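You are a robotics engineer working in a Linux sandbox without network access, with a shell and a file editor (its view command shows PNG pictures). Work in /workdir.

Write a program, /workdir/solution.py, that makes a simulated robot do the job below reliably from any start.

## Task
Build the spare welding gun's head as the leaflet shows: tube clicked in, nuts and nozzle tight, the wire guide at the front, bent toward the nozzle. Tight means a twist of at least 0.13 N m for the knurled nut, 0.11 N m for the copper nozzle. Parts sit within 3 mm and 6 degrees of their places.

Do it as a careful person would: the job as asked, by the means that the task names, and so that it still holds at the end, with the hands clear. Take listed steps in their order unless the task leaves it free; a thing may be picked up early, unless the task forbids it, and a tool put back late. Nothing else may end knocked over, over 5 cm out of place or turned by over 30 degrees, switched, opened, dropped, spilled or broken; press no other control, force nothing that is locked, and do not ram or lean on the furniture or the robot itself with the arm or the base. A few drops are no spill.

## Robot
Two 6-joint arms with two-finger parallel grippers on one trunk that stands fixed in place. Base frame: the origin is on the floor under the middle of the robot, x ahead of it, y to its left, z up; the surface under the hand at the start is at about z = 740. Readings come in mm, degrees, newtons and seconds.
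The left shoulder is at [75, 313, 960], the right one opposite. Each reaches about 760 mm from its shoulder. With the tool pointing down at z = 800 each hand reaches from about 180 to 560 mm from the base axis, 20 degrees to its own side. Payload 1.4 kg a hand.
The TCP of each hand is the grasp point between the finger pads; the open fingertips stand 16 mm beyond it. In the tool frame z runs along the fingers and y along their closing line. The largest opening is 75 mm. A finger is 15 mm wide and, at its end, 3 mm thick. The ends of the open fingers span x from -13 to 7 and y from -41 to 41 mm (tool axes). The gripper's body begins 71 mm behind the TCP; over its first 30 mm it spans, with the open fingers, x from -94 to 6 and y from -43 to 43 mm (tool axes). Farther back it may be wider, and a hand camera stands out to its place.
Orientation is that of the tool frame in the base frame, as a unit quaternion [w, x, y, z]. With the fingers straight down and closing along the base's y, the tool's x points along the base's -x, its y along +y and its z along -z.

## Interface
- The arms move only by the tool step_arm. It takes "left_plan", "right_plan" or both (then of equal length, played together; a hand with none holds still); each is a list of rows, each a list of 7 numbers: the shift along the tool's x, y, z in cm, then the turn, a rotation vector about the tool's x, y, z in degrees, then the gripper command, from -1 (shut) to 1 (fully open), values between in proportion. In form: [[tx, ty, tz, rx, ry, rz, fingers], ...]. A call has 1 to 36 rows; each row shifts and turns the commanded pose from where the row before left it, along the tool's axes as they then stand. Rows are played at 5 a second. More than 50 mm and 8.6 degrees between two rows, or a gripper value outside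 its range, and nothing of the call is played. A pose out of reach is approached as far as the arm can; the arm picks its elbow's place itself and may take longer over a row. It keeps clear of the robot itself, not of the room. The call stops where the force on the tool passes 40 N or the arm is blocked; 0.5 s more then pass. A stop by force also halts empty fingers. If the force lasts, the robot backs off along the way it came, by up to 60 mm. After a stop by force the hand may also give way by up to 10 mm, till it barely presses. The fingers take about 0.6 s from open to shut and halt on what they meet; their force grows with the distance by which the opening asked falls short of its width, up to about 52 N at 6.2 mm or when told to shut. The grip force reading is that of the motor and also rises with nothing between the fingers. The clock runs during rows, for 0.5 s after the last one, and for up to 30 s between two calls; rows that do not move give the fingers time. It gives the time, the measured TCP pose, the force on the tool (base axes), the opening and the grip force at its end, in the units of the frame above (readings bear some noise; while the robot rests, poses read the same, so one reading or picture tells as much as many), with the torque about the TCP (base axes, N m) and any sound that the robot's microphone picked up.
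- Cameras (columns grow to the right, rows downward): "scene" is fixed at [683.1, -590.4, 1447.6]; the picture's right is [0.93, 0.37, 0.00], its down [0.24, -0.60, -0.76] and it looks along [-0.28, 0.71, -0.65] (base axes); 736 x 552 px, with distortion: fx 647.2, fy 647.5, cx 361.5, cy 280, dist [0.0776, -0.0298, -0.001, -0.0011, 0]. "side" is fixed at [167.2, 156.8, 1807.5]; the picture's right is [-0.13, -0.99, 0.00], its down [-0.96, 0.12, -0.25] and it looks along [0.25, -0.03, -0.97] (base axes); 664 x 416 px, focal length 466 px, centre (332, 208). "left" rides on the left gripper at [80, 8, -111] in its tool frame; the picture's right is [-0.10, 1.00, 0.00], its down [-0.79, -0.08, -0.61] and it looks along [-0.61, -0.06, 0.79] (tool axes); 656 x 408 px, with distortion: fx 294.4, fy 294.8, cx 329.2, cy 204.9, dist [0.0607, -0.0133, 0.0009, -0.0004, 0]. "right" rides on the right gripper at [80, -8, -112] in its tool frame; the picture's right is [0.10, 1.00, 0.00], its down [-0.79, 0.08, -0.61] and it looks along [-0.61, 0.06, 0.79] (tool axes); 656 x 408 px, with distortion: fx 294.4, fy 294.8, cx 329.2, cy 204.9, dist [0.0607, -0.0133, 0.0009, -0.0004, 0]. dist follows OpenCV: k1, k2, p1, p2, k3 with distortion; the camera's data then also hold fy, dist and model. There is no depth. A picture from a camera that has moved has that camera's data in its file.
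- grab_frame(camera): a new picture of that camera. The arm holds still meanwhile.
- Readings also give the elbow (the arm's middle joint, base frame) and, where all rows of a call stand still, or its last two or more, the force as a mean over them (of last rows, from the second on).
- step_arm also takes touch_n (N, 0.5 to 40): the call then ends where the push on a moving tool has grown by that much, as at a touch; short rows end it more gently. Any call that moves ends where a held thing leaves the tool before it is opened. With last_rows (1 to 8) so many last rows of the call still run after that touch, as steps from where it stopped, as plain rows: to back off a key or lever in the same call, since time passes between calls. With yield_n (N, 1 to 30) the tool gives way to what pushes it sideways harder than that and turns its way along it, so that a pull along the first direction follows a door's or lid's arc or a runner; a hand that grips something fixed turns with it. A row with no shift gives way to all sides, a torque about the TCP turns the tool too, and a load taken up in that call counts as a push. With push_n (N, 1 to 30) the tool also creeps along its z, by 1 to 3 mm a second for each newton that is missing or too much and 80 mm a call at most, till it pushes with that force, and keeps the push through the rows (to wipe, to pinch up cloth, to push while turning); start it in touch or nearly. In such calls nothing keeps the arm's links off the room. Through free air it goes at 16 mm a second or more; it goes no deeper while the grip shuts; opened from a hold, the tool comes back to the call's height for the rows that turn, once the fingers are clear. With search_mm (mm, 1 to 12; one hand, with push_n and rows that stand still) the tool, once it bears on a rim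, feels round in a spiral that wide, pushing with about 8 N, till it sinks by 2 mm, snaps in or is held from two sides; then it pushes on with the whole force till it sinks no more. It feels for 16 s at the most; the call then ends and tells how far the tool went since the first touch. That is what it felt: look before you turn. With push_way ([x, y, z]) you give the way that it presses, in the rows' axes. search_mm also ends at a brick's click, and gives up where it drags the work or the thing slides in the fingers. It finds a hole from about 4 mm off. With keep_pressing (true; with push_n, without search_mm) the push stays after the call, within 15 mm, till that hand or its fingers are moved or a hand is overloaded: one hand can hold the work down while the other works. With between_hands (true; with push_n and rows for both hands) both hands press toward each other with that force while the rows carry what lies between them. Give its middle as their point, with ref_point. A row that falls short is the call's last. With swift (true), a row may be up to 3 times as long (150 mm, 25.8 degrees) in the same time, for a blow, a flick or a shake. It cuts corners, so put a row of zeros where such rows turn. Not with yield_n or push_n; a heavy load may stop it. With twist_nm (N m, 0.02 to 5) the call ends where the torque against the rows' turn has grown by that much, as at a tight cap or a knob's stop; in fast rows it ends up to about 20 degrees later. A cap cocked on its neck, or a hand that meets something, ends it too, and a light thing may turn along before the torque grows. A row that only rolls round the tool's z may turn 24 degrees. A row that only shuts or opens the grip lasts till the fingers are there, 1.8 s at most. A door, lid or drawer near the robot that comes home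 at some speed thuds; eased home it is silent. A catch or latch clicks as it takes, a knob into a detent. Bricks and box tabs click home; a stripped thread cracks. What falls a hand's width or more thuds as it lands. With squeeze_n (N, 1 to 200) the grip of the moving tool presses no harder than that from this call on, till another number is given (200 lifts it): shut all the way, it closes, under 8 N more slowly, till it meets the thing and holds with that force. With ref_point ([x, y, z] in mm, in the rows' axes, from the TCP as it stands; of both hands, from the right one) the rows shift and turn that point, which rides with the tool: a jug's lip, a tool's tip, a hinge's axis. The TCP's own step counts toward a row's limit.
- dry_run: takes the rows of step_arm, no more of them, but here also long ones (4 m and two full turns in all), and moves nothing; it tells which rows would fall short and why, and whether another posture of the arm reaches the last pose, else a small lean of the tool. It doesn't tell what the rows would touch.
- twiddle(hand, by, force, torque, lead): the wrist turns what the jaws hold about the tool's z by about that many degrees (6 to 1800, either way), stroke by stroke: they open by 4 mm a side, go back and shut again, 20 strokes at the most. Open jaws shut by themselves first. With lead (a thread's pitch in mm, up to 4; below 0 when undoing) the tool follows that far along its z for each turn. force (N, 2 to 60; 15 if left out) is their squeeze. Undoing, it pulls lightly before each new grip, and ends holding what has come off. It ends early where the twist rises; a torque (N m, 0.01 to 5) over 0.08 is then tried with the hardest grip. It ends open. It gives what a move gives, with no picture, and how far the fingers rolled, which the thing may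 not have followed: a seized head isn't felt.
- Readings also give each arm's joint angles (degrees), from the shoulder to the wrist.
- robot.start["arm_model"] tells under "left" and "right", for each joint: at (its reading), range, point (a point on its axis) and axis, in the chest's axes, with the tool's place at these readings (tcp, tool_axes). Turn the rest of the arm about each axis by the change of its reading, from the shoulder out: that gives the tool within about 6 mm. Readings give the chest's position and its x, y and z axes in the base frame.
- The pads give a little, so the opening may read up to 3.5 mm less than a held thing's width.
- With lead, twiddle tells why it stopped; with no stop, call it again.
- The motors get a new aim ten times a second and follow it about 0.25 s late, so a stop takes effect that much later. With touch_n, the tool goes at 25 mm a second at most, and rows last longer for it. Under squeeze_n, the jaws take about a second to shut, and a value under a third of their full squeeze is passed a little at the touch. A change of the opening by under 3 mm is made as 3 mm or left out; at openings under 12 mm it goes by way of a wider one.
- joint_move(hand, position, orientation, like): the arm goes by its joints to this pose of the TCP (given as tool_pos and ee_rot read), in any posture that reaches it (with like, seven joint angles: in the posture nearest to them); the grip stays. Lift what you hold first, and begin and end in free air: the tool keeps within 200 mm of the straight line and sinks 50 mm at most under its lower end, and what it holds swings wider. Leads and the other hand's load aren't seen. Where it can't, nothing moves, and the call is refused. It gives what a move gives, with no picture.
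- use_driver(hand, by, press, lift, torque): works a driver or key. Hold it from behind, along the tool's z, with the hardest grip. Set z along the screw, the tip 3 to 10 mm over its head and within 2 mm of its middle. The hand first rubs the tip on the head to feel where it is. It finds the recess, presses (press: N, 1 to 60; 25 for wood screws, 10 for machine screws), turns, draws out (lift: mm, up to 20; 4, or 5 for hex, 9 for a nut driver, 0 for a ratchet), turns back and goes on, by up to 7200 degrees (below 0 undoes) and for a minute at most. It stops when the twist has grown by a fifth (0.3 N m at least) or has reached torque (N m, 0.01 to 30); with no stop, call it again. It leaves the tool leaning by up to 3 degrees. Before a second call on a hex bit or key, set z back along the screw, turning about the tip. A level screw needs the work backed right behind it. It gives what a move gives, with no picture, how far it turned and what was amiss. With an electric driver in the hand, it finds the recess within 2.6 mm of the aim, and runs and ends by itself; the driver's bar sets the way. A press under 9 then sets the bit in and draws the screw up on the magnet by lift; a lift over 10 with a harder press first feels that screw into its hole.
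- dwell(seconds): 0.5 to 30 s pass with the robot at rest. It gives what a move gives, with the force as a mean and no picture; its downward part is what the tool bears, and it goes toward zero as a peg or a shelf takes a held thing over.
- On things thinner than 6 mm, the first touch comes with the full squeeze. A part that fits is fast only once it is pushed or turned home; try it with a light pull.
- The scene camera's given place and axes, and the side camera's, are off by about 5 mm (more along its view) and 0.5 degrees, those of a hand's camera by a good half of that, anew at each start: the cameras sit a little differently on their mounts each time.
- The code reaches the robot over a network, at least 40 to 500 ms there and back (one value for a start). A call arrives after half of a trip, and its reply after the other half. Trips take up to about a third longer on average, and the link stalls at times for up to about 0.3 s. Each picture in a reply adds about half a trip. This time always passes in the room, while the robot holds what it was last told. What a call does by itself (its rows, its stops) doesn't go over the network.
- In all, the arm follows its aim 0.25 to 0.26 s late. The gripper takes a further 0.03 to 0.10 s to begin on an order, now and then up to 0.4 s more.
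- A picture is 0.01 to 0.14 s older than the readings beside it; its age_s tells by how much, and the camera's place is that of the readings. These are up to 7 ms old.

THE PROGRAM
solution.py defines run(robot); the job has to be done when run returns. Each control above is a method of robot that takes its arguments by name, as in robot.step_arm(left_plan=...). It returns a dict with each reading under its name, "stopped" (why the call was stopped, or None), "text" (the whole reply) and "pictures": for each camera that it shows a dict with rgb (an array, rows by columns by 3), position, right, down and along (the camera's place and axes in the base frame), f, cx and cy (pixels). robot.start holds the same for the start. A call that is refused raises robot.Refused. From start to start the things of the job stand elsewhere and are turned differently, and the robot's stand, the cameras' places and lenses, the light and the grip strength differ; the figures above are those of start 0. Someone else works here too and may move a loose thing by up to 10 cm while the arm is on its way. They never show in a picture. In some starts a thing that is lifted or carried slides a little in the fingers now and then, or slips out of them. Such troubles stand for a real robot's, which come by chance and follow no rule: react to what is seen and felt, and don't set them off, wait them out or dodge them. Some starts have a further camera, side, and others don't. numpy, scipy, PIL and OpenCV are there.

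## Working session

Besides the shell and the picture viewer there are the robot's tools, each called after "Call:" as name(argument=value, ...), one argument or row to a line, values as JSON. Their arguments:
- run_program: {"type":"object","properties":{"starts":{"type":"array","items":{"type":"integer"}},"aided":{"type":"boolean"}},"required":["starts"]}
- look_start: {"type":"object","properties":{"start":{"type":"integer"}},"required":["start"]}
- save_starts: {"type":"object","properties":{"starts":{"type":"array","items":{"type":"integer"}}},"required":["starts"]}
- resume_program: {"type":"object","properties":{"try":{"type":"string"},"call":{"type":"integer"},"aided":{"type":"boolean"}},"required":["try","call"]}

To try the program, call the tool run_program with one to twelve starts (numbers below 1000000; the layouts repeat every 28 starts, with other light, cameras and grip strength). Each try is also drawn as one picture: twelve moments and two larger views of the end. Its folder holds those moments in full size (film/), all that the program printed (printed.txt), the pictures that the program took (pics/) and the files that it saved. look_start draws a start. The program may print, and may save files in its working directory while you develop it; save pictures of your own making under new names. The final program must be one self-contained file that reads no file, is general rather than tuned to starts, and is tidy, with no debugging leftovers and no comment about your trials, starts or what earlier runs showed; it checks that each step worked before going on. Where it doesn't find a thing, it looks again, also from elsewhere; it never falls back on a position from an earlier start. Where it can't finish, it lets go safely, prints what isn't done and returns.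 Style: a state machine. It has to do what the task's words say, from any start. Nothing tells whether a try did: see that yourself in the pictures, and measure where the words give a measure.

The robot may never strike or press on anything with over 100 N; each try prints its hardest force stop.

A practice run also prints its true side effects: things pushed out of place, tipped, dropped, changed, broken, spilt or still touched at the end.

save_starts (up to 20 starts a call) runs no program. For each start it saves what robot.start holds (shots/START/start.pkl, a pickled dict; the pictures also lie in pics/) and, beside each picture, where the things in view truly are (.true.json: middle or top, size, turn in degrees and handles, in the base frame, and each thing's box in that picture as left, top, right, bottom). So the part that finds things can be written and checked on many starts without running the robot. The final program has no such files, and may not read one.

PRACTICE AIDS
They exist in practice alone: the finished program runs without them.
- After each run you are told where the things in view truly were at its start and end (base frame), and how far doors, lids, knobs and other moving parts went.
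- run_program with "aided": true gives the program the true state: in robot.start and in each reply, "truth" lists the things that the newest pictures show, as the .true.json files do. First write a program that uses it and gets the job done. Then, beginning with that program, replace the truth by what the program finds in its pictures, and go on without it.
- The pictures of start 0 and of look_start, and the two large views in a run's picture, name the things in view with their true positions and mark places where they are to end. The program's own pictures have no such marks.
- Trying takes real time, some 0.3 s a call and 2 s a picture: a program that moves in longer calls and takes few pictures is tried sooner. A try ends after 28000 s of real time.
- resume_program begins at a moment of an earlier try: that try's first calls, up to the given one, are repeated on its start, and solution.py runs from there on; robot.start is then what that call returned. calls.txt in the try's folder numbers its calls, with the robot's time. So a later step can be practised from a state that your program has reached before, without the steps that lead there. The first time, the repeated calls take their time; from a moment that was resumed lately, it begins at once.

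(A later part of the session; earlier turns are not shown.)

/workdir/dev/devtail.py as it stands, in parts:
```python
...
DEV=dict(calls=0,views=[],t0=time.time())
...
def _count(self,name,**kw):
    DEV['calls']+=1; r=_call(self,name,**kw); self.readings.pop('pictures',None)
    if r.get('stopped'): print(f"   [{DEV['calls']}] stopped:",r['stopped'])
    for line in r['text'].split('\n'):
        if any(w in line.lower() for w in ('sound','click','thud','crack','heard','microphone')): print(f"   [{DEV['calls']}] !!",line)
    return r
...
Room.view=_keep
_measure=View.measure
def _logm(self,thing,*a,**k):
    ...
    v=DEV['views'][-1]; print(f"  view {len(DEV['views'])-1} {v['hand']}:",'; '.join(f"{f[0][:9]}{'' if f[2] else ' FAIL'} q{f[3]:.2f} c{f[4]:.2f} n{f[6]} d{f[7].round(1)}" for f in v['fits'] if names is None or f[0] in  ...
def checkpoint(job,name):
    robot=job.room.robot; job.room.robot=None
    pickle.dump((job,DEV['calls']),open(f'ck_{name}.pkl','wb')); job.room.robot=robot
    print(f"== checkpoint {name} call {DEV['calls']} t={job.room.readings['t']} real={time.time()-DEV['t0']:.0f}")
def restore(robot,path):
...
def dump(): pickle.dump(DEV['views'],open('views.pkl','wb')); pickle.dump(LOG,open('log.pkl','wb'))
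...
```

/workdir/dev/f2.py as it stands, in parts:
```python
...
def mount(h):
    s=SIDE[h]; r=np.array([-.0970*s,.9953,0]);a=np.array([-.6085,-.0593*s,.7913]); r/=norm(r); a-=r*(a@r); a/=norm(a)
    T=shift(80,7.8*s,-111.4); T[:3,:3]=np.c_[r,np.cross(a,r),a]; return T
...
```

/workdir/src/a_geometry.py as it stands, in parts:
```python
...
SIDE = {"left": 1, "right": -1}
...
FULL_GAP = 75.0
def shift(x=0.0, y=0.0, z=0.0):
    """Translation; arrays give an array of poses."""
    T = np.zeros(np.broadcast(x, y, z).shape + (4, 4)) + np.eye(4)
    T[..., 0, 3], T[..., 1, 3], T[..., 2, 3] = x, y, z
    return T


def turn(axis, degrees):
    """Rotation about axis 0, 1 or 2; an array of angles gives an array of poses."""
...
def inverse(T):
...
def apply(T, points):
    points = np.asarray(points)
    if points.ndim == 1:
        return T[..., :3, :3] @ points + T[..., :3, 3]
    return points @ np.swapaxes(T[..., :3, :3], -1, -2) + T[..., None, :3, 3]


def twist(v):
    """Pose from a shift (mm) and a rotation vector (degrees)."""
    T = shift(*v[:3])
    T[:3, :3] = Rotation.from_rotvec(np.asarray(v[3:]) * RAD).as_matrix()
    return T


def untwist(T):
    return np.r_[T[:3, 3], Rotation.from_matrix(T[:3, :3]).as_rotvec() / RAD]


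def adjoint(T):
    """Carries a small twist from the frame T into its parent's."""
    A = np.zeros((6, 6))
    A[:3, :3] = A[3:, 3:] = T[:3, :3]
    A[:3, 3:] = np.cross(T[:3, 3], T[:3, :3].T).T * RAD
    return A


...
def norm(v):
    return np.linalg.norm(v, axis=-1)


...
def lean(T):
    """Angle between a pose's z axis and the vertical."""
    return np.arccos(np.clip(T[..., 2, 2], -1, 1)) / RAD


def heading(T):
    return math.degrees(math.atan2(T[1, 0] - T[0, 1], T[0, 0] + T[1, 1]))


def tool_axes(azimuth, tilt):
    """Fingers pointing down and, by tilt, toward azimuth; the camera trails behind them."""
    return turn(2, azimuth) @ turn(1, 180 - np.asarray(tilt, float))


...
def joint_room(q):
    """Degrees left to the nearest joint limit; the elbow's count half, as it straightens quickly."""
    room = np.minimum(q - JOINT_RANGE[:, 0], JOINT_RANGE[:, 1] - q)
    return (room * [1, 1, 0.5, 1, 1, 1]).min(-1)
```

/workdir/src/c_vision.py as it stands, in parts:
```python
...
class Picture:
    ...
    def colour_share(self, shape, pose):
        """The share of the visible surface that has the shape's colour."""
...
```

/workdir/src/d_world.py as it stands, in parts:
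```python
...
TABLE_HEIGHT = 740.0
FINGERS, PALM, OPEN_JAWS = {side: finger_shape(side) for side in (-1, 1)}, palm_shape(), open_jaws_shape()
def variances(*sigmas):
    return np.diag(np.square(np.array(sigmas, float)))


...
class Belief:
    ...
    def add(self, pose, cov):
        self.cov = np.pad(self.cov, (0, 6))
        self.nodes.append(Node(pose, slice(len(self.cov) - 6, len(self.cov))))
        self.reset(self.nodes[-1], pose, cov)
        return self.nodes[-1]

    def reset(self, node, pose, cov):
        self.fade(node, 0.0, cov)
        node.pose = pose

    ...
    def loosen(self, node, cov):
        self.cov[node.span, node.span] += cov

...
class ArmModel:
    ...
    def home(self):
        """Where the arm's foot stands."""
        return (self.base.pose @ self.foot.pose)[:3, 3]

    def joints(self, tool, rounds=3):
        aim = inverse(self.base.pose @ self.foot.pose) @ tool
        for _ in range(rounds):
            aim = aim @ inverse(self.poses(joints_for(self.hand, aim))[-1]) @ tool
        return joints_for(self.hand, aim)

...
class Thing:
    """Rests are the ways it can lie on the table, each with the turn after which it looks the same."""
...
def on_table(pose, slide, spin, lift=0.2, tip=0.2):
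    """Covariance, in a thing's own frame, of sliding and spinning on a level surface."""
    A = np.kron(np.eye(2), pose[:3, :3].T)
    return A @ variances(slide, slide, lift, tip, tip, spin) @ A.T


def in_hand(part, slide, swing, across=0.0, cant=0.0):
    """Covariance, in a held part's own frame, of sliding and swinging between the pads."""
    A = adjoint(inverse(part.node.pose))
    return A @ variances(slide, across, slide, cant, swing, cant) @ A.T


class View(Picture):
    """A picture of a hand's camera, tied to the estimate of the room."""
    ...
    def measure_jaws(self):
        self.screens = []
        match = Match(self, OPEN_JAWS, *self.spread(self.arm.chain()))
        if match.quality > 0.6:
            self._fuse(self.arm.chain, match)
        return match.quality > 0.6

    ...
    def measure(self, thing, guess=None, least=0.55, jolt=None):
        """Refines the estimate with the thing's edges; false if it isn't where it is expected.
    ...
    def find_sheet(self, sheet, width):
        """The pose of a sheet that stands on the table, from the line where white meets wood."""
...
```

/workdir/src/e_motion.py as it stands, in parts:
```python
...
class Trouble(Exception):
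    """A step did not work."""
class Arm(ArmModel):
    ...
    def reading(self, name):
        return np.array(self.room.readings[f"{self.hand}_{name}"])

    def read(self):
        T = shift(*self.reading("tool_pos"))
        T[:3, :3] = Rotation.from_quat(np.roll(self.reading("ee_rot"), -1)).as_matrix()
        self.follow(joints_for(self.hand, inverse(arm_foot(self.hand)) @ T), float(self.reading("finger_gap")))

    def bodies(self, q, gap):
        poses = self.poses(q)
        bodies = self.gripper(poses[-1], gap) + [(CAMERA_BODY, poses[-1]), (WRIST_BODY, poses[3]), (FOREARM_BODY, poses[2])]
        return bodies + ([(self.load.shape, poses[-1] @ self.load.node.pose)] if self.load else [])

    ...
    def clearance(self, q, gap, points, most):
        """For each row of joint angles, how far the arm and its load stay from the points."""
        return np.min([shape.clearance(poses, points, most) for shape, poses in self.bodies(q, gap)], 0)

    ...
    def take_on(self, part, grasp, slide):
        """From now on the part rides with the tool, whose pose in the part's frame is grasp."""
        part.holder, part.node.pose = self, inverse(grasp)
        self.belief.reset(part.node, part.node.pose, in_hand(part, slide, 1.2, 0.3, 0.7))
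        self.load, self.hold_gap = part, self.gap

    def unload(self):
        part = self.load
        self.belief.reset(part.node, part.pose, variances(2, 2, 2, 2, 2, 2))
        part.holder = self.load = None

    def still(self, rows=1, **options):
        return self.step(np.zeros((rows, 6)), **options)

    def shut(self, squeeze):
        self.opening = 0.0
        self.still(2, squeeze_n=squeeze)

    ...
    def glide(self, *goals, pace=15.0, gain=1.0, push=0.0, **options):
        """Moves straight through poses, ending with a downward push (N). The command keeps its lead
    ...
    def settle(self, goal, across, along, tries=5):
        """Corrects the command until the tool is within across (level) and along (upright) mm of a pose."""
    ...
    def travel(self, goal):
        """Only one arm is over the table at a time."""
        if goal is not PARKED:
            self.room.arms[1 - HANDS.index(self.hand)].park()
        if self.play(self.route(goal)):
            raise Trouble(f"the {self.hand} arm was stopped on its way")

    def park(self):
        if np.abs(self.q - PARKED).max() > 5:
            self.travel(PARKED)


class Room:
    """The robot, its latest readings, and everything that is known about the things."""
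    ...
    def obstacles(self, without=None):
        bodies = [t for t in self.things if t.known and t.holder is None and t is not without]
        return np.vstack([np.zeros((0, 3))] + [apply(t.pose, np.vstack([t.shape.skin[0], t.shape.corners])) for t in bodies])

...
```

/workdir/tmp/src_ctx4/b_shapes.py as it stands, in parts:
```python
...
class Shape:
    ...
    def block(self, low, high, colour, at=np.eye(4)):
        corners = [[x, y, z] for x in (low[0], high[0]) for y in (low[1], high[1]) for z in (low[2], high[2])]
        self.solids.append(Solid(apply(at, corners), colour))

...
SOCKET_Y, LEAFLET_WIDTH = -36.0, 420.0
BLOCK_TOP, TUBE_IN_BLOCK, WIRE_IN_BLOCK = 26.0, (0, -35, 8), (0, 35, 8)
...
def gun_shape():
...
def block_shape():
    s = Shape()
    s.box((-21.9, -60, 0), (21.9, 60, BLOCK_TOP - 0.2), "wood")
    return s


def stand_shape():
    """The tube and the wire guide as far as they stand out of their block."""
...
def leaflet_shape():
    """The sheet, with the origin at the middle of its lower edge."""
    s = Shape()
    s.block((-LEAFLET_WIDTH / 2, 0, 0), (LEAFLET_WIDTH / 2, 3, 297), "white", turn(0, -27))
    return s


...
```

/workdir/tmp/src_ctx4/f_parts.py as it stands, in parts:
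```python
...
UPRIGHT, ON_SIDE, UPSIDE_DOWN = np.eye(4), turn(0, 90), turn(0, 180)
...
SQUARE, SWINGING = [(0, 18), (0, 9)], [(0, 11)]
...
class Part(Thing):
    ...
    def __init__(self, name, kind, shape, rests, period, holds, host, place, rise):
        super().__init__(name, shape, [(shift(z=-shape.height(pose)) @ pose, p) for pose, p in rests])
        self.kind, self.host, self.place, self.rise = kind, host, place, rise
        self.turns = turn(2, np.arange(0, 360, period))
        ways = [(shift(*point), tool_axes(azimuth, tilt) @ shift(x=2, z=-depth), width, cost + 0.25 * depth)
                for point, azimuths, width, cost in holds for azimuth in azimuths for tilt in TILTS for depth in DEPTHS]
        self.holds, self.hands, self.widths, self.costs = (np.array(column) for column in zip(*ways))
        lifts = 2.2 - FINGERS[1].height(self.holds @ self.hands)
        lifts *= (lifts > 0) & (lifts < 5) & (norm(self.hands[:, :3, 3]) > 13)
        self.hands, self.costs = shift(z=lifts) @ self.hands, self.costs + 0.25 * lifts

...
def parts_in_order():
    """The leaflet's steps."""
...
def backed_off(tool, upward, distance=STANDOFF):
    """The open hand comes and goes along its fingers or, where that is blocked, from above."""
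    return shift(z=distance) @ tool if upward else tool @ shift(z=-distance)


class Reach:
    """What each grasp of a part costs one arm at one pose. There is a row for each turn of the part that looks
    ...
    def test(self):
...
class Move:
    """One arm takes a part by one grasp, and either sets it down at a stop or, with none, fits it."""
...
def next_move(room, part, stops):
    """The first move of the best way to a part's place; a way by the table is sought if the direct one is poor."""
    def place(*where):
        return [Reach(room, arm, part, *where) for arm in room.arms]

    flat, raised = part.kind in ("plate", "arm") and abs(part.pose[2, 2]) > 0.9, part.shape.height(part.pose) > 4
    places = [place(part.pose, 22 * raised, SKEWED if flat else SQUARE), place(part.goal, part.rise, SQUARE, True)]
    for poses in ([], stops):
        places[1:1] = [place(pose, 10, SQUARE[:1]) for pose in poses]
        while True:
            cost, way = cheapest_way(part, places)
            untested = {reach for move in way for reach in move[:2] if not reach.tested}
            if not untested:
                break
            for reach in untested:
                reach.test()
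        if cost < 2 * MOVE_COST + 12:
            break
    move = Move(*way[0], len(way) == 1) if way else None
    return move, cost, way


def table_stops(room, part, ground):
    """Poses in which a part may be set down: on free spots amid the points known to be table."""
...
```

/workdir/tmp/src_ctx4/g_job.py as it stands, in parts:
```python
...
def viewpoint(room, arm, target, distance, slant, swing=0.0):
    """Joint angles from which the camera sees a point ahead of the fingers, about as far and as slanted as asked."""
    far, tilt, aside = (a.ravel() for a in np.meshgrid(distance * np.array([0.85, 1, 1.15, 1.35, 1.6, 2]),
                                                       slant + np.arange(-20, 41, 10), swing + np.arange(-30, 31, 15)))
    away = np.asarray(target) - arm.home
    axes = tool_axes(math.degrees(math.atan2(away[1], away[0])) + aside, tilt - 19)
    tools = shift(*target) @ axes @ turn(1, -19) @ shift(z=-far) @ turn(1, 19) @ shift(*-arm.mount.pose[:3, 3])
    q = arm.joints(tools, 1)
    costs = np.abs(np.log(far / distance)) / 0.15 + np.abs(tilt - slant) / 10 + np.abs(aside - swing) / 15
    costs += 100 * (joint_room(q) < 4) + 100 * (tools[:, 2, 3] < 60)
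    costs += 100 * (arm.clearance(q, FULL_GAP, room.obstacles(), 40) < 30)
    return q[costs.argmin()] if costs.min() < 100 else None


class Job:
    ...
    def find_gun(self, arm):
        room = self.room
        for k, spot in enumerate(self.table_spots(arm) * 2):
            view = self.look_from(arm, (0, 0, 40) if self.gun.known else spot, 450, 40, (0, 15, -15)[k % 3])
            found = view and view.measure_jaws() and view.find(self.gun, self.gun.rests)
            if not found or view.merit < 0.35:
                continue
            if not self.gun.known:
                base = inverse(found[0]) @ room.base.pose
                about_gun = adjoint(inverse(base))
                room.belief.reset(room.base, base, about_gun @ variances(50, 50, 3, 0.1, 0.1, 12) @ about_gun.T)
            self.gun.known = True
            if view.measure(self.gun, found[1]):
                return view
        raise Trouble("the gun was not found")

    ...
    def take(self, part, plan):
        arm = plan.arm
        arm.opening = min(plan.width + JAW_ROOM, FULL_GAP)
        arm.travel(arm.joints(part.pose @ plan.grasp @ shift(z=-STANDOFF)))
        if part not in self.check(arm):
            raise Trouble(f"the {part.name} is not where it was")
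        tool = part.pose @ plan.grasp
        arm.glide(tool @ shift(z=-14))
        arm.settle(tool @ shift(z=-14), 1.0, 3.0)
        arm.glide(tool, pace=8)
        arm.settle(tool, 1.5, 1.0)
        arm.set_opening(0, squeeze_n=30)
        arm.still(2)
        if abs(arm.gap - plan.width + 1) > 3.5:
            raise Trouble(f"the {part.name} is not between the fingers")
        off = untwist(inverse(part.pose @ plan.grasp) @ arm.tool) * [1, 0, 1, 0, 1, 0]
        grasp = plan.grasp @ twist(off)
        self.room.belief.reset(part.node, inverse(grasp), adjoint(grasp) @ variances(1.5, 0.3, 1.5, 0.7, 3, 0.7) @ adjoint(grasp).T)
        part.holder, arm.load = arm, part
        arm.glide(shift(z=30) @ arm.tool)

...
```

```bash
cd /workdir; rm src/g_job.py; python - <<'EOF'
def sub(path, old, new, count=1):
    s=open(path).read(); assert s.count(old)>=1, (path, old); open(path,'w').write(s.replace(old,new,count))
f='src/f_parts.py'
sub(f,'''    move = Move(*way[0], len(way) == 1) if way else None
    return move, cost, way
''','''    if not way:
        raise Trouble(f"neither hand can take the {part.name}")
    return Move(*way[0], len(way) == 1)
''')
sub(f,'''        self.kind, self.host, self.place, self.rise = kind, host, place, rise
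''','''        self.kind, self.host, self.place, self.rise = kind, host, place, rise
        self.fast = kind in ("plate", "arm")
''')
EOF
cat > src/g_looking.py <<'EOF'


# ---------------------------------------------------------------------------------------------
# Looking for things
# ---------------------------------------------------------------------------------------------

SURVEY_SPOTS = ((470, 60), (420, 350), (640, 230), (330, 80))
SEARCH_SPOTS = ((450, 200), (330, 60), (620, 100), (400, 420), (620, 380), (290, 260), (760, 220), (520, 560))


def viewpoint(room, arm, target, distance, slant, swing=0.0):
    """Joint angles from which the camera sees a point ahead of the fingers, about as far and as slanted as asked."""
    far, tilt, aside = (a.ravel() for a in np.meshgrid(distance * np.array([0.85, 1, 1.15, 1.35, 1.6, 2]),
                                                       slant + np.arange(-20, 41, 10), swing + np.arange(-30, 31, 15)))
    away = np.asarray(target) - arm.home
    axes = tool_axes(math.degrees(math.atan2(away[1], away[0])) + aside, tilt - 19)
    tools = shift(*target) @ axes @ turn(1, -19) @ shift(z=-far) @ turn(1, 19) @ shift(*-arm.mount.pose[:3, 3])
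    q = arm.joints(tools, 1)
    costs = np.abs(np.log(far / distance)) / 0.15 + np.abs(tilt - slant) / 10 + np.abs(aside - swing) / 15
    costs += 100 * (joint_room(q) < 4) + 100 * (tools[:, 2, 3] < 60)
    costs += 100 * (arm.clearance(q, FULL_GAP, room.obstacles(), 40) < 30)
    return q[costs.argmin()] if costs.min() < 100 else None


class Lookout:
    """Finds the things and keeps their estimates fresh. Ground holds points known to be table."""

    def __init__(self, room):
        self.room = room
        self.gun = room.add(Thing("gun", gun_shape(), [(UPRIGHT, 360)]))
        self.leaflet = room.add(Thing("leaflet", leaflet_shape(), [(UPRIGHT, 360)]))
        self.block = room.add(Thing("block", block_shape(), [(UPRIGHT, 180)]))
        self.stand = room.add(Thing("stand", stand_shape(), [(UPRIGHT, 360)]))
        self.parts = [room.add(part) for part in parts_in_order()]
        self.gun.fitted = True
        self.ground = [(-60, -50), (-60, 50), (200, -50), (200, 50)]

    def look_from(self, arm, *aim):
        q = viewpoint(self.room, arm, *aim)
        if q is None:
            return None
        arm.opening = FULL_GAP
        arm.travel(q)
        view = self.room.view(arm)
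        view.measure_jaws()
        return view

    def table_spot(self, arm, x, y):
        return apply(self.room.base.pose, (x, SIDE[arm.hand] * y, TABLE_HEIGHT))

    def nearest_arms(self, point):
        return sorted(self.room.arms, key=lambda arm: norm(arm.home - point))

    def find_gun(self, arm):
        room = self.room
        for k, spot in enumerate(SURVEY_SPOTS * 2):
            target = (0, 0, 40) if self.gun.known else self.table_spot(arm, *spot)
            view = self.look_from(arm, target, 450, 40, (0, 15, -15)[k % 3])
            found = view and view.find(self.gun, self.gun.rests, 0.35)
            if not found:
                continue
            if not self.gun.known:
                base = inverse(found[0]) @ room.base.pose
                about_gun = adjoint(inverse(base))
                room.belief.reset(room.base, base, about_gun @ variances(50, 50, 3, 0.1, 0.1, 12) @ about_gun.T)
            if view.measure(self.gun, found[1]):
                self.gun.known = True
                return view
        raise Trouble("the gun was not found")

    def put(self, thing, pose, slide, spin):
        self.room.belief.reset(thing.node, pose, on_table(pose, slide, spin))
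        thing.known = True

    def locate(self, view, thing, rests):
        """Searches a picture for a thing on the table, and moves its estimate there."""
        found = view.find(thing, rests)
        if found:
            self.put(thing, found[0], 30, 12)
            thing.known = view.measure(thing, found[1])
            self.ground.append(thing.pose[:2, 3].copy())
        return bool(found) and thing.known

    def refresh(self, view, loose=True):
        """Measures all that a picture should show, and finds again what has been moved; gives what was seen."""
        seen = []
        for thing in sorted([self.gun] + self.parts, key=lambda t: not t.fitted):
            showing = view.showing(thing) if thing.known and not thing.holder and (loose or thing.fitted) else 0
            if showing < 25:
                continue
            if view.measure(thing, jolt=None if thing.fitted else on_table(thing.pose, 4, 6)):
                seen.append(thing)
            elif showing > 40 and not thing.fitted and thing.shape.height(thing.pose) < 4:
                self.locate(view, thing, thing.rests[:1])
        return seen

    def search(self, view):
        """Looks in a picture for what is not known yet, lying as it would at first."""
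        if not self.leaflet.known:
            pose = view.find_sheet(self.leaflet, LEAFLET_WIDTH)
            if pose is not None:
                self.put(self.leaflet, pose, 0, 0)
        slots = {"tube": TUBE_IN_BLOCK, "wire": WIRE_IN_BLOCK}
        if not self.block.known and self.locate(view, self.stand, self.stand.rests):
            self.stand.known = False
            self.put(self.block, self.stand.pose, 0, 0)
            for part in self.parts:
                if part.kind in slots:
                    self.put(part, self.stand.pose @ shift(*slots[part.kind]), 4, 5)
        for part in self.parts:
            if not part.known and part.kind not in slots:
                self.locate(view, part, part.rests[:2 if part.kind == "nozzle" else 1])

    def survey(self, arm):
        """Sees the gun from several sides, which calibrates the arm, and the table on the arm's side."""
        self.search(self.find_gun(arm))
        aims = [((0, 0, 60), *aim) for aim in ((300, 55, -35), (260, 75, 0), (300, 55, 35))]
        for aim in aims + [(self.table_spot(arm, *spot), 400, 30) for spot in SURVEY_SPOTS[1:3]]:
            view = self.look_from(arm, *aim)
            if view:
                self.refresh(view)
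                self.search(view)

    def seek(self, part):
        """Looks for a part around the place where it was last, then all over the table."""
        last = part.pose[:3, 3] * [1, 1, 0]
        arms = self.nearest_arms(last)
        aims = [(arms[0], last, 300, 30, swing) for swing in (0, 35, -35)]
        aims += [(arm, self.table_spot(arm, *spot), 330, 25, 0) for arm in arms for spot in SEARCH_SPOTS]
        part.known = False
        for aim in aims:
            view = self.look_from(*aim)
            if view:
                self.refresh(view)
                self.search(view)
                if part.known or self.locate(view, part, part.rests):
                    return
        raise Trouble(f"the {part.name} was not found")

    def sight(self, arm):
        """Measures the head as it is so far, and the part in the hand."""
        view, part = self.room.view(arm), arm.load
        self.refresh(view, loose=False)
        self.room.belief.loosen(part.node, in_hand(part, 0.5, 0.4))
        return view.measure(part, least=0.48, jolt=in_hand(part, 5, 8))

    def inspect(self, arm, part, goal):
        """Looks at a part that was let go on the head; gives how far it is from its goal (mm, degrees), or None."""
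        for swing in (None, 0, 40, -40):
            view = self.room.view(arm) if swing is None else self.look_from(arm, goal[:3, 3], 200, 70, swing)
            if view:
                self.room.belief.reset(part.node, goal, variances(0.8, 0.8, 2, 1, 1, 1))
                part.known, part.fitted = True, False
                self.refresh(view, loose=False)
                if view.measure(part, least=0.5, jolt=variances(1.5, 1.5, 6, 4, 4, 3)):
                    return untwist(inverse(goal) @ part.pose)
        return None
EOF
cat > src/h_hands.py <<'EOF'


# ---------------------------------------------------------------------------------------------
# Fitting a held part, and turning a threaded one
# ---------------------------------------------------------------------------------------------

SPOTS = np.array([(0, 0), (0, 0)] + [(r * math.cos(a), r * math.sin(a)) for r, count in ((1.2, 6), (2.3, 10))
                                     for a in 2 * math.pi * (np.arange(count) * 0.382 % 1)])
DIAGONALS = [np.array([x, y]) / math.sqrt(2) for x in (-1, 1) for y in (-1, 1)]
LEDGE, BOSS_HEIGHT = 139.0, 12.0
TIGHT = {"nut": 0.13, "nozzle": 0.11}


class Fitting:
    """Brings a held part into its place. Heights are counted from there."""

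    def __init__(self, lookout, move):
        self.lookout, self.move, self.arm, self.part = lookout, move, move.arm, move.part

    def at(self, height, spot=(0, 0), tilt=(0, 0)):
        """The tool's pose that puts the part there."""
        goal = self.move.goal
        middle = goal[:3, 3]
        return twist([*middle + (*spot, height), *tilt, 0]) @ shift(*-middle) @ goal @ inverse(self.part.node.pose)

    @property
    def offset(self):
        return self.part.pose[:3, 3] - self.move.goal[:3, 3]

    def feasible(self):
        """Whether the hand, as the part now lies in it, can go all the way."""
        q = self.arm.joints(np.array([self.at(height) for height in (0, self.part.rise + 10)]))
        points = self.lookout.room.obstacles()
        gaps = [shape.clearance(poses, points, 5) for shape, poses in self.arm.bodies(q, self.arm.gap)[:-1]]
        return joint_room(q).min() > 1 and np.min(gaps) > -1.5

    def hover(self, mouth, spot=(0, 0), sweep=7.0, gain=0.8):
        """Brings the part just above a mouth, by sight. It comes from the same side each time,
        which takes up the play of the joints."""
        away = self.move.goal[:2, 3] - self.arm.home[:2]
        side = spot + sweep * np.array([-away[1], away[0]]) / norm(away)
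        for _ in range(4):
            self.arm.glide(*(self.at(mouth + z, s) for z, s in ((10, spot), (10, side), (8, spot), (4, spot))), pace=6, gain=gain)
            self.lookout.sight(self.arm)
            off, gain = self.offset - (*spot, mouth + 4), 0.7
            self.note("hover", mouth)
            if norm(off[:2]) < 0.9 and abs(off[2]) < 2.5:
                return

    def note(self, tag, height=0):
        pass

    def land(self, mouth, spot=(0, 0)):
        """Sets the part down on a mouth; true if it goes in."""
        self.arm.glide(self.at(mouth - 5, spot), pace=2, gain=0.4)
        if 0.8 < mouth - self.offset[2] < 3:
            self.arm.glide(self.at(mouth - 8, spot), pace=2, gain=0)
        self.note("land", mouth)
        return mouth - self.offset[2] > 2.8

    def enter(self, mouth, sweep):
        for k, spot in enumerate(SPOTS):
            self.hover(mouth, spot, sweep, 0.0 if k else 0.8)
            if self.land(mouth, spot):
                return
        raise Trouble(f"the {self.part.name} does not go on")

    def lower(self, floor, ledge=math.inf):
        """Slides a part that has entered down to a height. Above a ledge, and wherever it sticks,
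        it leans into a corner of its holes, which keeps its lower rim free."""
        arm, gain = self.arm, 0.0
        corners = sorted(DIAGONALS, key=lambda d: d @ (arm.home[:2] - self.move.goal[:2, 3]))
        tries = [(corners[k], tilt) for tilt in (2.0, 1.2, 3.0) for k in (0, 1, 0, 2)]
        corner, tilt = tries.pop(0)
        leaning = self.offset[2] > ledge - 3

        def at(height):
            return self.at(height, 2.5 * corner, tilt * corner[::-1] * [-1, 1]) if leaning else self.at(height)

        for _ in range(40):
            aim = max(self.offset[2] - 11, floor - 4)
            arm.glide(at(self.offset[2]), at(aim), pace=4, gain=gain)
            self.note("down")
            height, gain = self.offset[2], 0.0 if leaning else 0.5
            if height < floor + 1.8:
                return
            leaning = height > ledge - 3
            if height - aim > 5:
                if not tries:
                    break
                (corner, tilt), leaning, gain = tries.pop(0), True, 0.0
                arm.glide(at(height + 7), pace=8, gain=0)
        raise Trouble(f"the {self.part.name} sticks on its way down")

    def feel_in(self, push):
        """Feels round for the hole and pushes on; gives whether a click was heard."""
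        arm = self.arm
        arm.still(3, push_n=push, search_mm=5, push_way=(-arm.tool[2, :3]).tolist())
        self.note("search")
        return any(word in arm.room.readings["text"].partition("heard:")[2] for word in ("snap", "click"))

    def holds_fast(self):
        """A light pull."""
        start = self.arm.poses(self.arm.q)[-1]
        self.arm.glide(shift(z=12) @ start, pace=4)
        rise = self.arm.tool[2, 3] - start[2, 3]
        self.note("pull")
        self.arm.glide(start, pace=4, gain=0)
        return rise < 6

    def push_home(self, push, depth):
        """For parts that are fast once pushed in, to depth mm under their mouth at least."""
        for k, spot in enumerate(SPOTS[1:5]):
            self.hover(self.part.rise, spot, gain=0.8)
            self.land(self.part.rise, spot)
            clicked = self.feel_in(push)
            if self.part.rise - self.offset[2] > depth and (clicked or self.holds_fast()):
                return
            self.arm.glide(shift(z=self.part.rise + 10 - self.offset[2]) @ self.arm.tool, pace=6)
        raise Trouble(f"the {self.part.name} does not go in")

    def run(self):
        part = self.part
        if part.kind == "plate":
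            self.enter(part.rise, 7)
            self.lower(0, LEDGE - part.place[2, 3])
        elif part.kind == "arm":
            self.enter(part.rise, 7)
            self.lower(BOSS_HEIGHT + 14)
            self.enter(BOSS_HEIGHT, 2)
            self.lower(0)
        else:
            self.push_home(*{"nut": (5, 2.8), "tube": (25, 15), "nozzle": (5, 2), "wire": (15, 15)}[part.kind])


class Screwing:
    """Turns a threaded part clockwise, in the longest strokes that one of the hands can make."""

    def __init__(self, room, part):
        self.part, choices = part, []
        for arm in room.arms:
            reach = Reach(room, arm, part, part.goal, 0, SWINGING)
            reach.test()
            worst = reach.costs
            for steps in range(1, 10):
                worst = np.maximum(worst, np.roll(reach.costs, -steps, 0))
                costs = worst + part.costs + 40 / steps
                choices.append((costs.min(), arm, reach, steps, *np.unravel_index(costs.argmin(), costs.shape)))
        cost, self.arm, reach, steps, last, k = min(choices, key=lambda choice: choice[0])
        if not np.isfinite(cost):
            raise Trouble(f"neither hand can turn the {part.name}")
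        self.grasp = shift(z=1) @ part.turns[last] @ part.holds[k] @ part.hands[k]
        self.arc, self.width, self.opening = 15.0 * steps, part.widths[k], reach.openings[last, k]
        self.upward = reach.upward[(last + steps) % len(part.turns), k]
        self.angle = self.arc

    def at(self, angle):
        return self.part.goal @ turn(2, angle) @ self.grasp

    def swing(self, angle, **options):
        angles = np.linspace(self.angle, angle, 2 + int(abs(angle - self.angle) / 10))[1:]
        stopped = self.arm.glide(*(self.at(a) for a in angles), gain=0, **options)
        self.angle = angle + heading(inverse(self.at(angle) @ inverse(self.grasp)) @ self.arm.tool @ inverse(self.grasp)) * bool(stopped)
        return stopped

    def stroke(self, torque):
        """Takes a new grip and turns; gives the angle turned and whether the torque ended it."""
        arm = self.arm
        arm.opening = self.opening
        if self.angle < self.arc:
            self.swing(self.arc)
        arm.settle(self.at(self.arc), 2.0, 1.5, 2)
        arm.shut(200)
        if abs(arm.gap - self.width + 1.5) > 3.5:
            raise Trouble(f"the {self.part.name} is not between the fingers")
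        stopped = self.swing(0.0, twist_nm=torque)
        if stopped and "twist" not in stopped and "torque" not in stopped:
            raise Trouble(f"the hand was stopped while turning the {self.part.name}")
        return self.arc - self.angle, bool(stopped)

    def run(self):
        turned, stopped = 0.0, False
        while not stopped:
            if turned > 3000:
                raise Trouble(f"the {self.part.name} does not get tight")
            angle, stopped = self.stroke(0.1)
            turned += angle
        for _ in range(3):
            self.stroke(0.2)
            angle, stopped = self.stroke(TIGHT[self.part.kind] + 0.02)
            if stopped:
                return
        raise Trouble(f"the {self.part.name} does not get tight")
EOF
cat > src/i_job.py <<'EOF'


# ---------------------------------------------------------------------------------------------
# The state machine
# ---------------------------------------------------------------------------------------------

MOST_TROUBLES = 8


class Job:
    """Each state is a method that does one step and gives the next state."""

    def __init__(self, robot):
        self.room = Room(robot)
        self.lookout = Lookout(self.room)
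        self.todo = list(self.lookout.parts)
        self.arm, self.move, self.goal, self.troubles = None, None, None, 0

    @property
    def part(self):
        return self.todo[0]

    def run(self, state):
        while state:
            try:
                state = state()
            except Trouble as trouble:
                print(f"Trouble: {trouble}.")
                self.troubles += 1
                state = self.recover if self.troubles <= MOST_TROUBLES else self.give_up

    def survey(self):
        for arm in self.room.arms[::-1]:
            self.lookout.survey(arm)
        return self.next_part

    def next_part(self):
        self.troubles, self.goal = 0, None
        return self.plan if self.todo else self.finish

    def find(self):
        self.lookout.seek(self.part)
        return self.plan

    def plan(self):
        if not self.part.known:
            return self.find
        self.move = next_move(self.room, self.part, table_stops(self.room, self.part, self.lookout.ground))
        self.arm = self.move.arm
        return self.approach

    def approach(self):
        """Goes near the part and makes sure that it is still there."""
        move, arm, part = self.move, self.arm, self.part
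        planned = part.pose
        arm.opening = move.opening
        arm.travel(arm.joints(backed_off(planned @ move.approach, move.in_upward)))
        seen = part in self.lookout.refresh(self.room.view(arm))
        moved = untwist(inverse(planned) @ part.pose)
        if norm(moved[:3]) > 15 or norm(moved[3:]) > 15:
            return self.plan
        if not seen:
            part.known = False
            raise Trouble(f"the {part.name} is not where it was")
        return self.take

    def take(self):
        move, arm, part = self.move, self.arm, self.part
        tool = part.pose @ move.approach
        near = backed_off(tool, move.in_upward, 16)
        arm.glide(near)
        arm.settle(near, 1.0, 3.0)
        arm.glide(tool, pace=8)
        arm.settle(tool, 1.5, 1.0)
        off = untwist(inverse(tool) @ arm.tool) * [1, 0, 1, 0, 1, 0]
        arm.shut(30 if part.kind == "plate" else 200)
        if abs(arm.gap - move.width + 1.5) > 3.5 or arm.gap < 0.5:
            raise Trouble(f"the {part.name} is not between the fingers")
        over_head = norm((part.pose - part.goal)[:2, 3]) < 15
        lift = max(move.lift, over_head * (part.goal[2, 3] + part.rise + 5 - part.pose[2, 3])) + 12
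        arm.take_on(part, move.grasp @ twist(off), 1.5 + move.skew / 6)
        self.goal = None
        lifted = shift(z=lift) @ arm.tool
        arm.glide(lifted)
        arm.settle(lifted, 8, 6, 2)
        return self.fit if move.stop is None else self.set_down

    def let_go(self, opening, upward):
        arm = self.arm
        arm.unload()
        arm.opening = opening
        arm.glide(backed_off(arm.tool, upward))

    def set_down(self):
        """Leaves the part on the table, to be taken anew."""
        arm, part = self.arm, self.part
        stop = self.move.goal if self.move.stop is not None else resting_place(self.room, arm, self.lookout.ground)

        def at(height):
            return shift(z=height) @ stop @ inverse(part.node.pose)

        arm.travel(arm.joints(at(30)))
        self.lookout.sight(arm)
        arm.glide(at(8))
        arm.settle(at(8), 3, 1.5)
        arm.glide(at(-1.5), pace=4, gain=0)
        arm.settle(at(0), 5, 1, 1)
        self.let_go(self.move.release, self.move.out_upward or self.move.stop is None)
        self.lookout.put(part, stop, 3, 4)
        return self.plan

    def fit(self):
        fitting = Fitting(self.lookout, self.move)
        self.arm.travel(self.arm.joints(fitting.at(self.part.rise + 20)))
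        self.goal = self.move.goal
        self.lookout.sight(self.arm)
        if not fitting.feasible():
            return self.set_down
        fitting.run()
        self.part.fast = self.part.kind not in TIGHT
        self.let_go(self.move.release, self.move.out_upward)
        return self.check

    def screw(self):
        screwing = Screwing(self.room, self.part)
        arm = self.arm = screwing.arm
        arm.opening = screwing.opening
        start = screwing.at(screwing.arc)
        arm.travel(arm.joints(backed_off(start, screwing.upward)))
        self.lookout.refresh(self.room.view(arm), loose=False)
        near = backed_off(start, screwing.upward, 14)
        arm.glide(near)
        arm.settle(near, 1.0, 3.0)
        arm.glide(start, pace=8)
        screwing.run()
        self.part.fast = True
        arm.opening = screwing.opening
        arm.glide(backed_off(arm.tool, screwing.upward))
        return self.check

    def check(self):
        """Sees whether the part sits in its place."""
        part = self.part
        off = self.lookout.inspect(self.arm, part, self.goal)
        if off is None:
            part.known, self.goal = False, None
            raise Trouble(f"the {part.name} is not on the head")
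        straight = norm(off[:2]) < 2.5 and norm(off[3:5]) < 5
        if straight and part.kind in TIGHT and not part.fast and off[2] < part.rise:
            return self.screw
        if not (straight and abs(off[2]) < 2.5 and part.fast):
            part.fast, self.goal = False, self.goal if part.kind in TIGHT else None
            raise Trouble(f"the {part.name} does not sit in its place")
        self.room.belief.reset(part.node, part.goal, variances(0.4, 0.4, 0.3, 0.3, 0.3, 0.6))
        part.fitted = True
        print(f"The {part.name} is in its place.")
        self.todo.pop(0)
        return self.next_part

    def recover(self):
        """Frees the hand and goes on from what is still true."""
        arm = self.arm
        if arm is None:
            return self.survey
        arm.still(3)
        if not arm.load:
            arm.opening = min(max(arm.gap + 10, arm.opening), FULL_GAP)
        low = arm.load and self.goal is not None
        rise = self.goal[2, 3] + self.part.rise + 15 - self.part.pose[2, 3] if low else 30
        arm.glide(shift(z=max(rise, 10)) @ arm.tool, pace=8)
        if arm.load:
            return self.set_down
        return self.plan if self.goal is None else self.check

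    def give_up(self):
        for part in self.todo:
            print(f"Not done: {part.name}.")
        try:
            if self.arm and self.arm.load:
                self.set_down()
        except Trouble as trouble:
            print(f"Trouble: {trouble}.")
        return self.finish

    def finish(self):
        for arm in self.room.arms:
            try:
                arm.park()
            except Trouble as trouble:
                print(f"Trouble: {trouble}.")
        return None


def run(robot):
    job = Job(robot)
    job.run(job.survey)
EOF
cat >> src/f_parts.py <<'EOF'


def resting_place(room, arm, ground):
    """Where a held part can best be left on the table, however it lies in the hand."""
    part = arm.load
    poses = (np.array(table_stops(room, part, ground))[:, None] @ part.turns).reshape(-1, 4, 4)
    sunk = np.maximum(1.5 - arm.height(arm.joints(poses @ inverse(part.node.pose), 1), arm.gap), 1.5) - 1.5
    poses = shift(z=sunk) @ poses
    q = arm.joints(poses @ inverse(part.node.pose), 1)
    free = np.minimum(joint_room(q), 2 * arm.clearance(q, arm.gap + 18, room.obstacles(), 10))
    return poses[(3 * sunk + 60 / np.maximum(free, 0.1)).argmin()]
EOF
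python - <<'EOF'
s=open('/workdir/dev/devtail.py').read()
i=s.index('_measure=View.measure'); j=s.index('def checkpoint')
s=s[:i]+'''_accepts=View.accepts
def _logm(self,thing,m,least):
    ok=_accepts(self,thing,m,least); d=untwist(inverse(inverse(self.arm.camera)@thing.pose)@m.pose)
    DEV['views'][-1]['fits'].append((thing.name,m.pose,ok,m.quality,self.colour_share(thing.shape,m.pose),0,m.samples,d))
    return ok
View.accepts=_logm
def fits(names=None):
    v=DEV['views'][-1]; return f"v{len(DEV['views'])-1} "+'; '.join(f"{f[0][:4]}{'' if f[2] else ' FAIL'} q{f[3]:.2f} c{f[4]:.2f} n{f[6]}" for f in v['fits'] if names is None or f[0] in names)
'''+s[j:s.index('LOG=[]')]+'''
LOG=[]
TRACE=open('trace.txt','w')
def say(*a): print(*a,file=TRACE,flush=True)
def f1(v): return '['+' '.join(f'{x:.1f}' for x in v)+']'
def tru(room,name,near=None):
    T=[t for t in room.readings.get('truth',[]) if t['name']==name]
    if near is not None and T: T=[min(T,key=lambda t:norm(np.array(t['centre'][:2])-near))]
    return ' | '.join(f"{t['centre']} yaw {t['yaw']} tilt {t['tilt']} z {t['foot_top_z']}" for t in T)
def _note(self,tag,height=0):
    arm=self.arm; goal=self.move.goal; d=untwist(self.part.pose@inverse(goal)); lead=arm.poses(arm.command)[-1][:3,3]-arm.tool[:3,3]
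    say(f"  [{DEV['calls']}] {tag:6s} off {f1(self.offset-[0,0,height])} rot {f1(d[3:])} lead {f1(lead)} F {f1(arm.reading('wrist_force'))}",
        (fits([self.part.name])+' '+tru(arm.room,self.part.name,apply(inverse(arm.room.base.pose),self.part.pose[:3,3])[:2])) if tag=='hover' else '')
Fitting.note=_note
_stroke=Screwing.stroke
def _logs(self,torque):
    c=DEV['calls']; r=_stroke(self,torque); a=self.arm
    say(f"  [{DEV['calls']}] stroke {torque} -> {r[0]:.0f} {r[1]} calls {DEV['calls']-c} gap {a.gap} M {a.reading('moment')[2]} F {f1(a.reading('wrist_force'))} off {f1((a.tool-self.at(self.angle))[:3,3])}"); return r
Screwing.stroke=_logs
_sinit=Screwing.__init__
def _logi(self,room,part):
    _sinit(self,room,part); say(f"  screwing {self.arm.hand} arc {self.arc} tilt {180-lean(self.grasp):.0f} tip {FINGERS[1].height(self.grasp):.1f}")
Screwing.__init__=_logi
_inspect=Lookout.inspect
def _login(self,arm,part,goal):
    off=_inspect(self,arm,part,goal); say('  inspect',None if off is None else f1(off),fits([part.name]),tru(self.room,part.name,apply(inverse(self.room.base.pose),goal[:3,3])[:2])); return off
Lookout.inspect=_login
def drive(job,state,until=None):
    "Job.run with a trace and checkpoints"
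    room=job.room; line=[]
    try:
        while state:
            name=state.__name__; n=11-len(job.todo)
            if name=='next_part' or name=='screw':
                checkpoint(job,f"{n}{'s'*(name=='screw')}")
            if until and until(job,name): break
            say(f"[{DEV['calls']}] t={room.readings['t']:.0f} {name.upper()} {job.part.name if job.todo else ''}")
            try:
                state=state()
                if name=='plan' and state.__name__=='approach':
                    m=job.move; say(f"  {m.arm.hand} width {m.width} open {m.opening:.0f} skew {m.skew} tilt {180-lean(job.part.pose@m.approach):.0f}->{180-lean(m.goal@m.grasp):.0f} tcp {f1(m.grasp[:3,3])} {'FIT' if m.stop is None else 'STAGE '+f1(m.stop[:2,3])} at {f1(job.part.pose[:3,3])} lean {lean(job.part.pose):.0f}")
                if name=='approach': say('  ',fits())
                if name=='survey': say('  unknown:',[t.name for t in room.things if not t.known and t.name!='stand'])
            except Trouble as trouble:
                print(f"[{DEV['calls']}] Trouble in {name}: {trouble}."); say(f"[{DEV['calls']}] TROUBLE {trouble}")
                job.troubles+=1; state=job.recover if job.troubles<=MOST_TROUBLES else job.give_up
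    finally:
        dump(); print(f"end: calls {DEV['calls']} t={room.readings['t']} real={time.time()-DEV['t0']:.0f} todo {len(job.todo)}")
'''
s=s.replace('''print(f"   [{DEV['calls']}] stopped:",r['stopped'])''','''say(f"   [{DEV['calls']}] stopped:",r['stopped'].replace('; the commanded pose is now the measured one',' (c=m)'))''')
s=s.replace('''print(f"   [{DEV['calls']}] !!",line)''','''say(f"   [{DEV['calls']}] !!",line)''')
s=s.replace('''    print(f"== checkpoint''','''    say(f"== checkpoint''')
s=s.replace('''; self.readings.pop('pictures',None)''','''; self.readings.pop('pictures',None)
    LOG.append(dict(call=DEV['calls'],name=name,kw={k:v for k,v in kw.items() if 'plan' not in k},text=r['text'],q=[a.q for a in self.arms],cmd=[a.command for a in self.arms],tool=[a.tool for a in self.arms]))''')
open('/workdir/dev/devtail.py','w').write(s)
EOF
cat > dev/full.py <<'EOF'
def run(robot):
    job=Job(robot); drive(job,job.survey)
EOF
dev/mk.sh full.py; sed -n 1,45p dev/devtail.py; grep -h "stopped" runs/02[6-8]*/printed.txt | head -5
```

```text
1985 solution.py

# ---- development only
import pickle, time, os
np.set_printoptions(precision=2,suppress=True,linewidth=200)
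DEV=dict(calls=0,views=[],t0=time.time())
_call=Room.call
def _count(self,name,**kw):
    DEV['calls']+=1; r=_call(self,name,**kw); self.readings.pop('pictures',None)
    LOG.append(dict(call=DEV['calls'],name=name,kw={k:v for k,v in kw.items() if 'plan' not in k},text=r['text'],q=[a.q for a in self.arms],cmd=[a.command for a in self.arms],tool=[a.tool for a in self.arms]))
    if r.get('stopped'): say(f"   [{DEV['calls']}] stopped:",r['stopped'].replace('; the commanded pose is now the measured one',' (c=m)'))
    for line in r['text'].split('\n'):
        if any(w in line.lower() for w in ('sound','click','thud','crack','heard','microphone')): say(f"   [{DEV['calls']}] !!",line)
    return r
Room.call=_count
_view=Room.view
def _keep(self,arm):
    reply=self.call("grab_frame",camera=arm.hand); data=reply["pictures"][arm.hand]
    DEV['views'].append(dict(data=data,hand=arm.hand,call=DEV['calls'],readings=dict(self.readings),fits=[]))
    return View(data,arm,self.belief,self.things,self.arms)
Room.view=_keep
_accepts=View.accepts
def _logm(self,thing,m,least):
    ok=_accepts(self,thing,m,least); d=untwist(inverse(inverse(self.arm.camera)@thing.pose)@m.pose)
    DEV['views'][-1]['fits'].append((thing.name,m.pose,ok,m.quality,self.colour_share(thing.shape,m.pose),0,m.samples,d))
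    return ok
View.accepts=_logm
def fits(names=None):
    v=DEV['views'][-1]; return f"v{len(DEV['views'])-1} "+'; '.join(f"{f[0][:4]}{'' if f[2] else ' FAIL'} q{f[3]:.2f} c{f[4]:.2f} n{f[6]}" for f in v['fits'] if names is None or f[0] in names)
def checkpoint(job,name):
    robot=job.room.robot; job.room.robot=None
    pickle.dump((job,DEV['calls']),open(f'ck_{name}.pkl','wb')); job.room.robot=robot
    say(f"== checkpoint {name} call {DEV['calls']} t={job.room.readings['t']} real={time.time()-DEV['t0']:.0f}")
def restore(robot,path):
    import sys
    class U(pickle.Unpickler):
        def find_class(self,m,n): return globals()[n] if n in globals() and isinstance(globals()[n],type) and not m.startswith(('numpy','scipy','builtins')) else super().find_class(m,n)
    job,DEV['calls']=U(open(path,'rb')).load(); job.room.robot=robot; return job
def dump(): pickle.dump(DEV['views'],open('views.pkl','wb')); pickle.dump(LOG,open('log.pkl','wb'))
def _register():
    import sys,types
    m=types.ModuleType('soldev'); sys.modules['soldev']=m
    for n,c in list(globals().items()):
        if isinstance(c,type) and c.__module__==Room.__module__ and c is not Room: c.__module__='soldev'; setattr(m,n,c)
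    Room.__module__='soldev'; m.Room=Room
_register()
   [317] stopped: stopped in row 11 (left hand): the torque grew by the amount asked; the commanded pose is now the measured one
   [322] stopped: stopped in row 3 (left hand): the torque grew by the amount asked; the commanded pose is now the measured one
   [327] stopped: stopped in row 3 (left hand): the torque grew by the amount asked; the commanded pose is now the measured one
   [332] stopped: stopped in row 3 (left hand): the torque grew by the amount asked; the commanded pose is now the measured one
   [337] stopped: stopped in row 4 (left hand): the torque grew by the amount asked; the commanded pose is now the measured one
```

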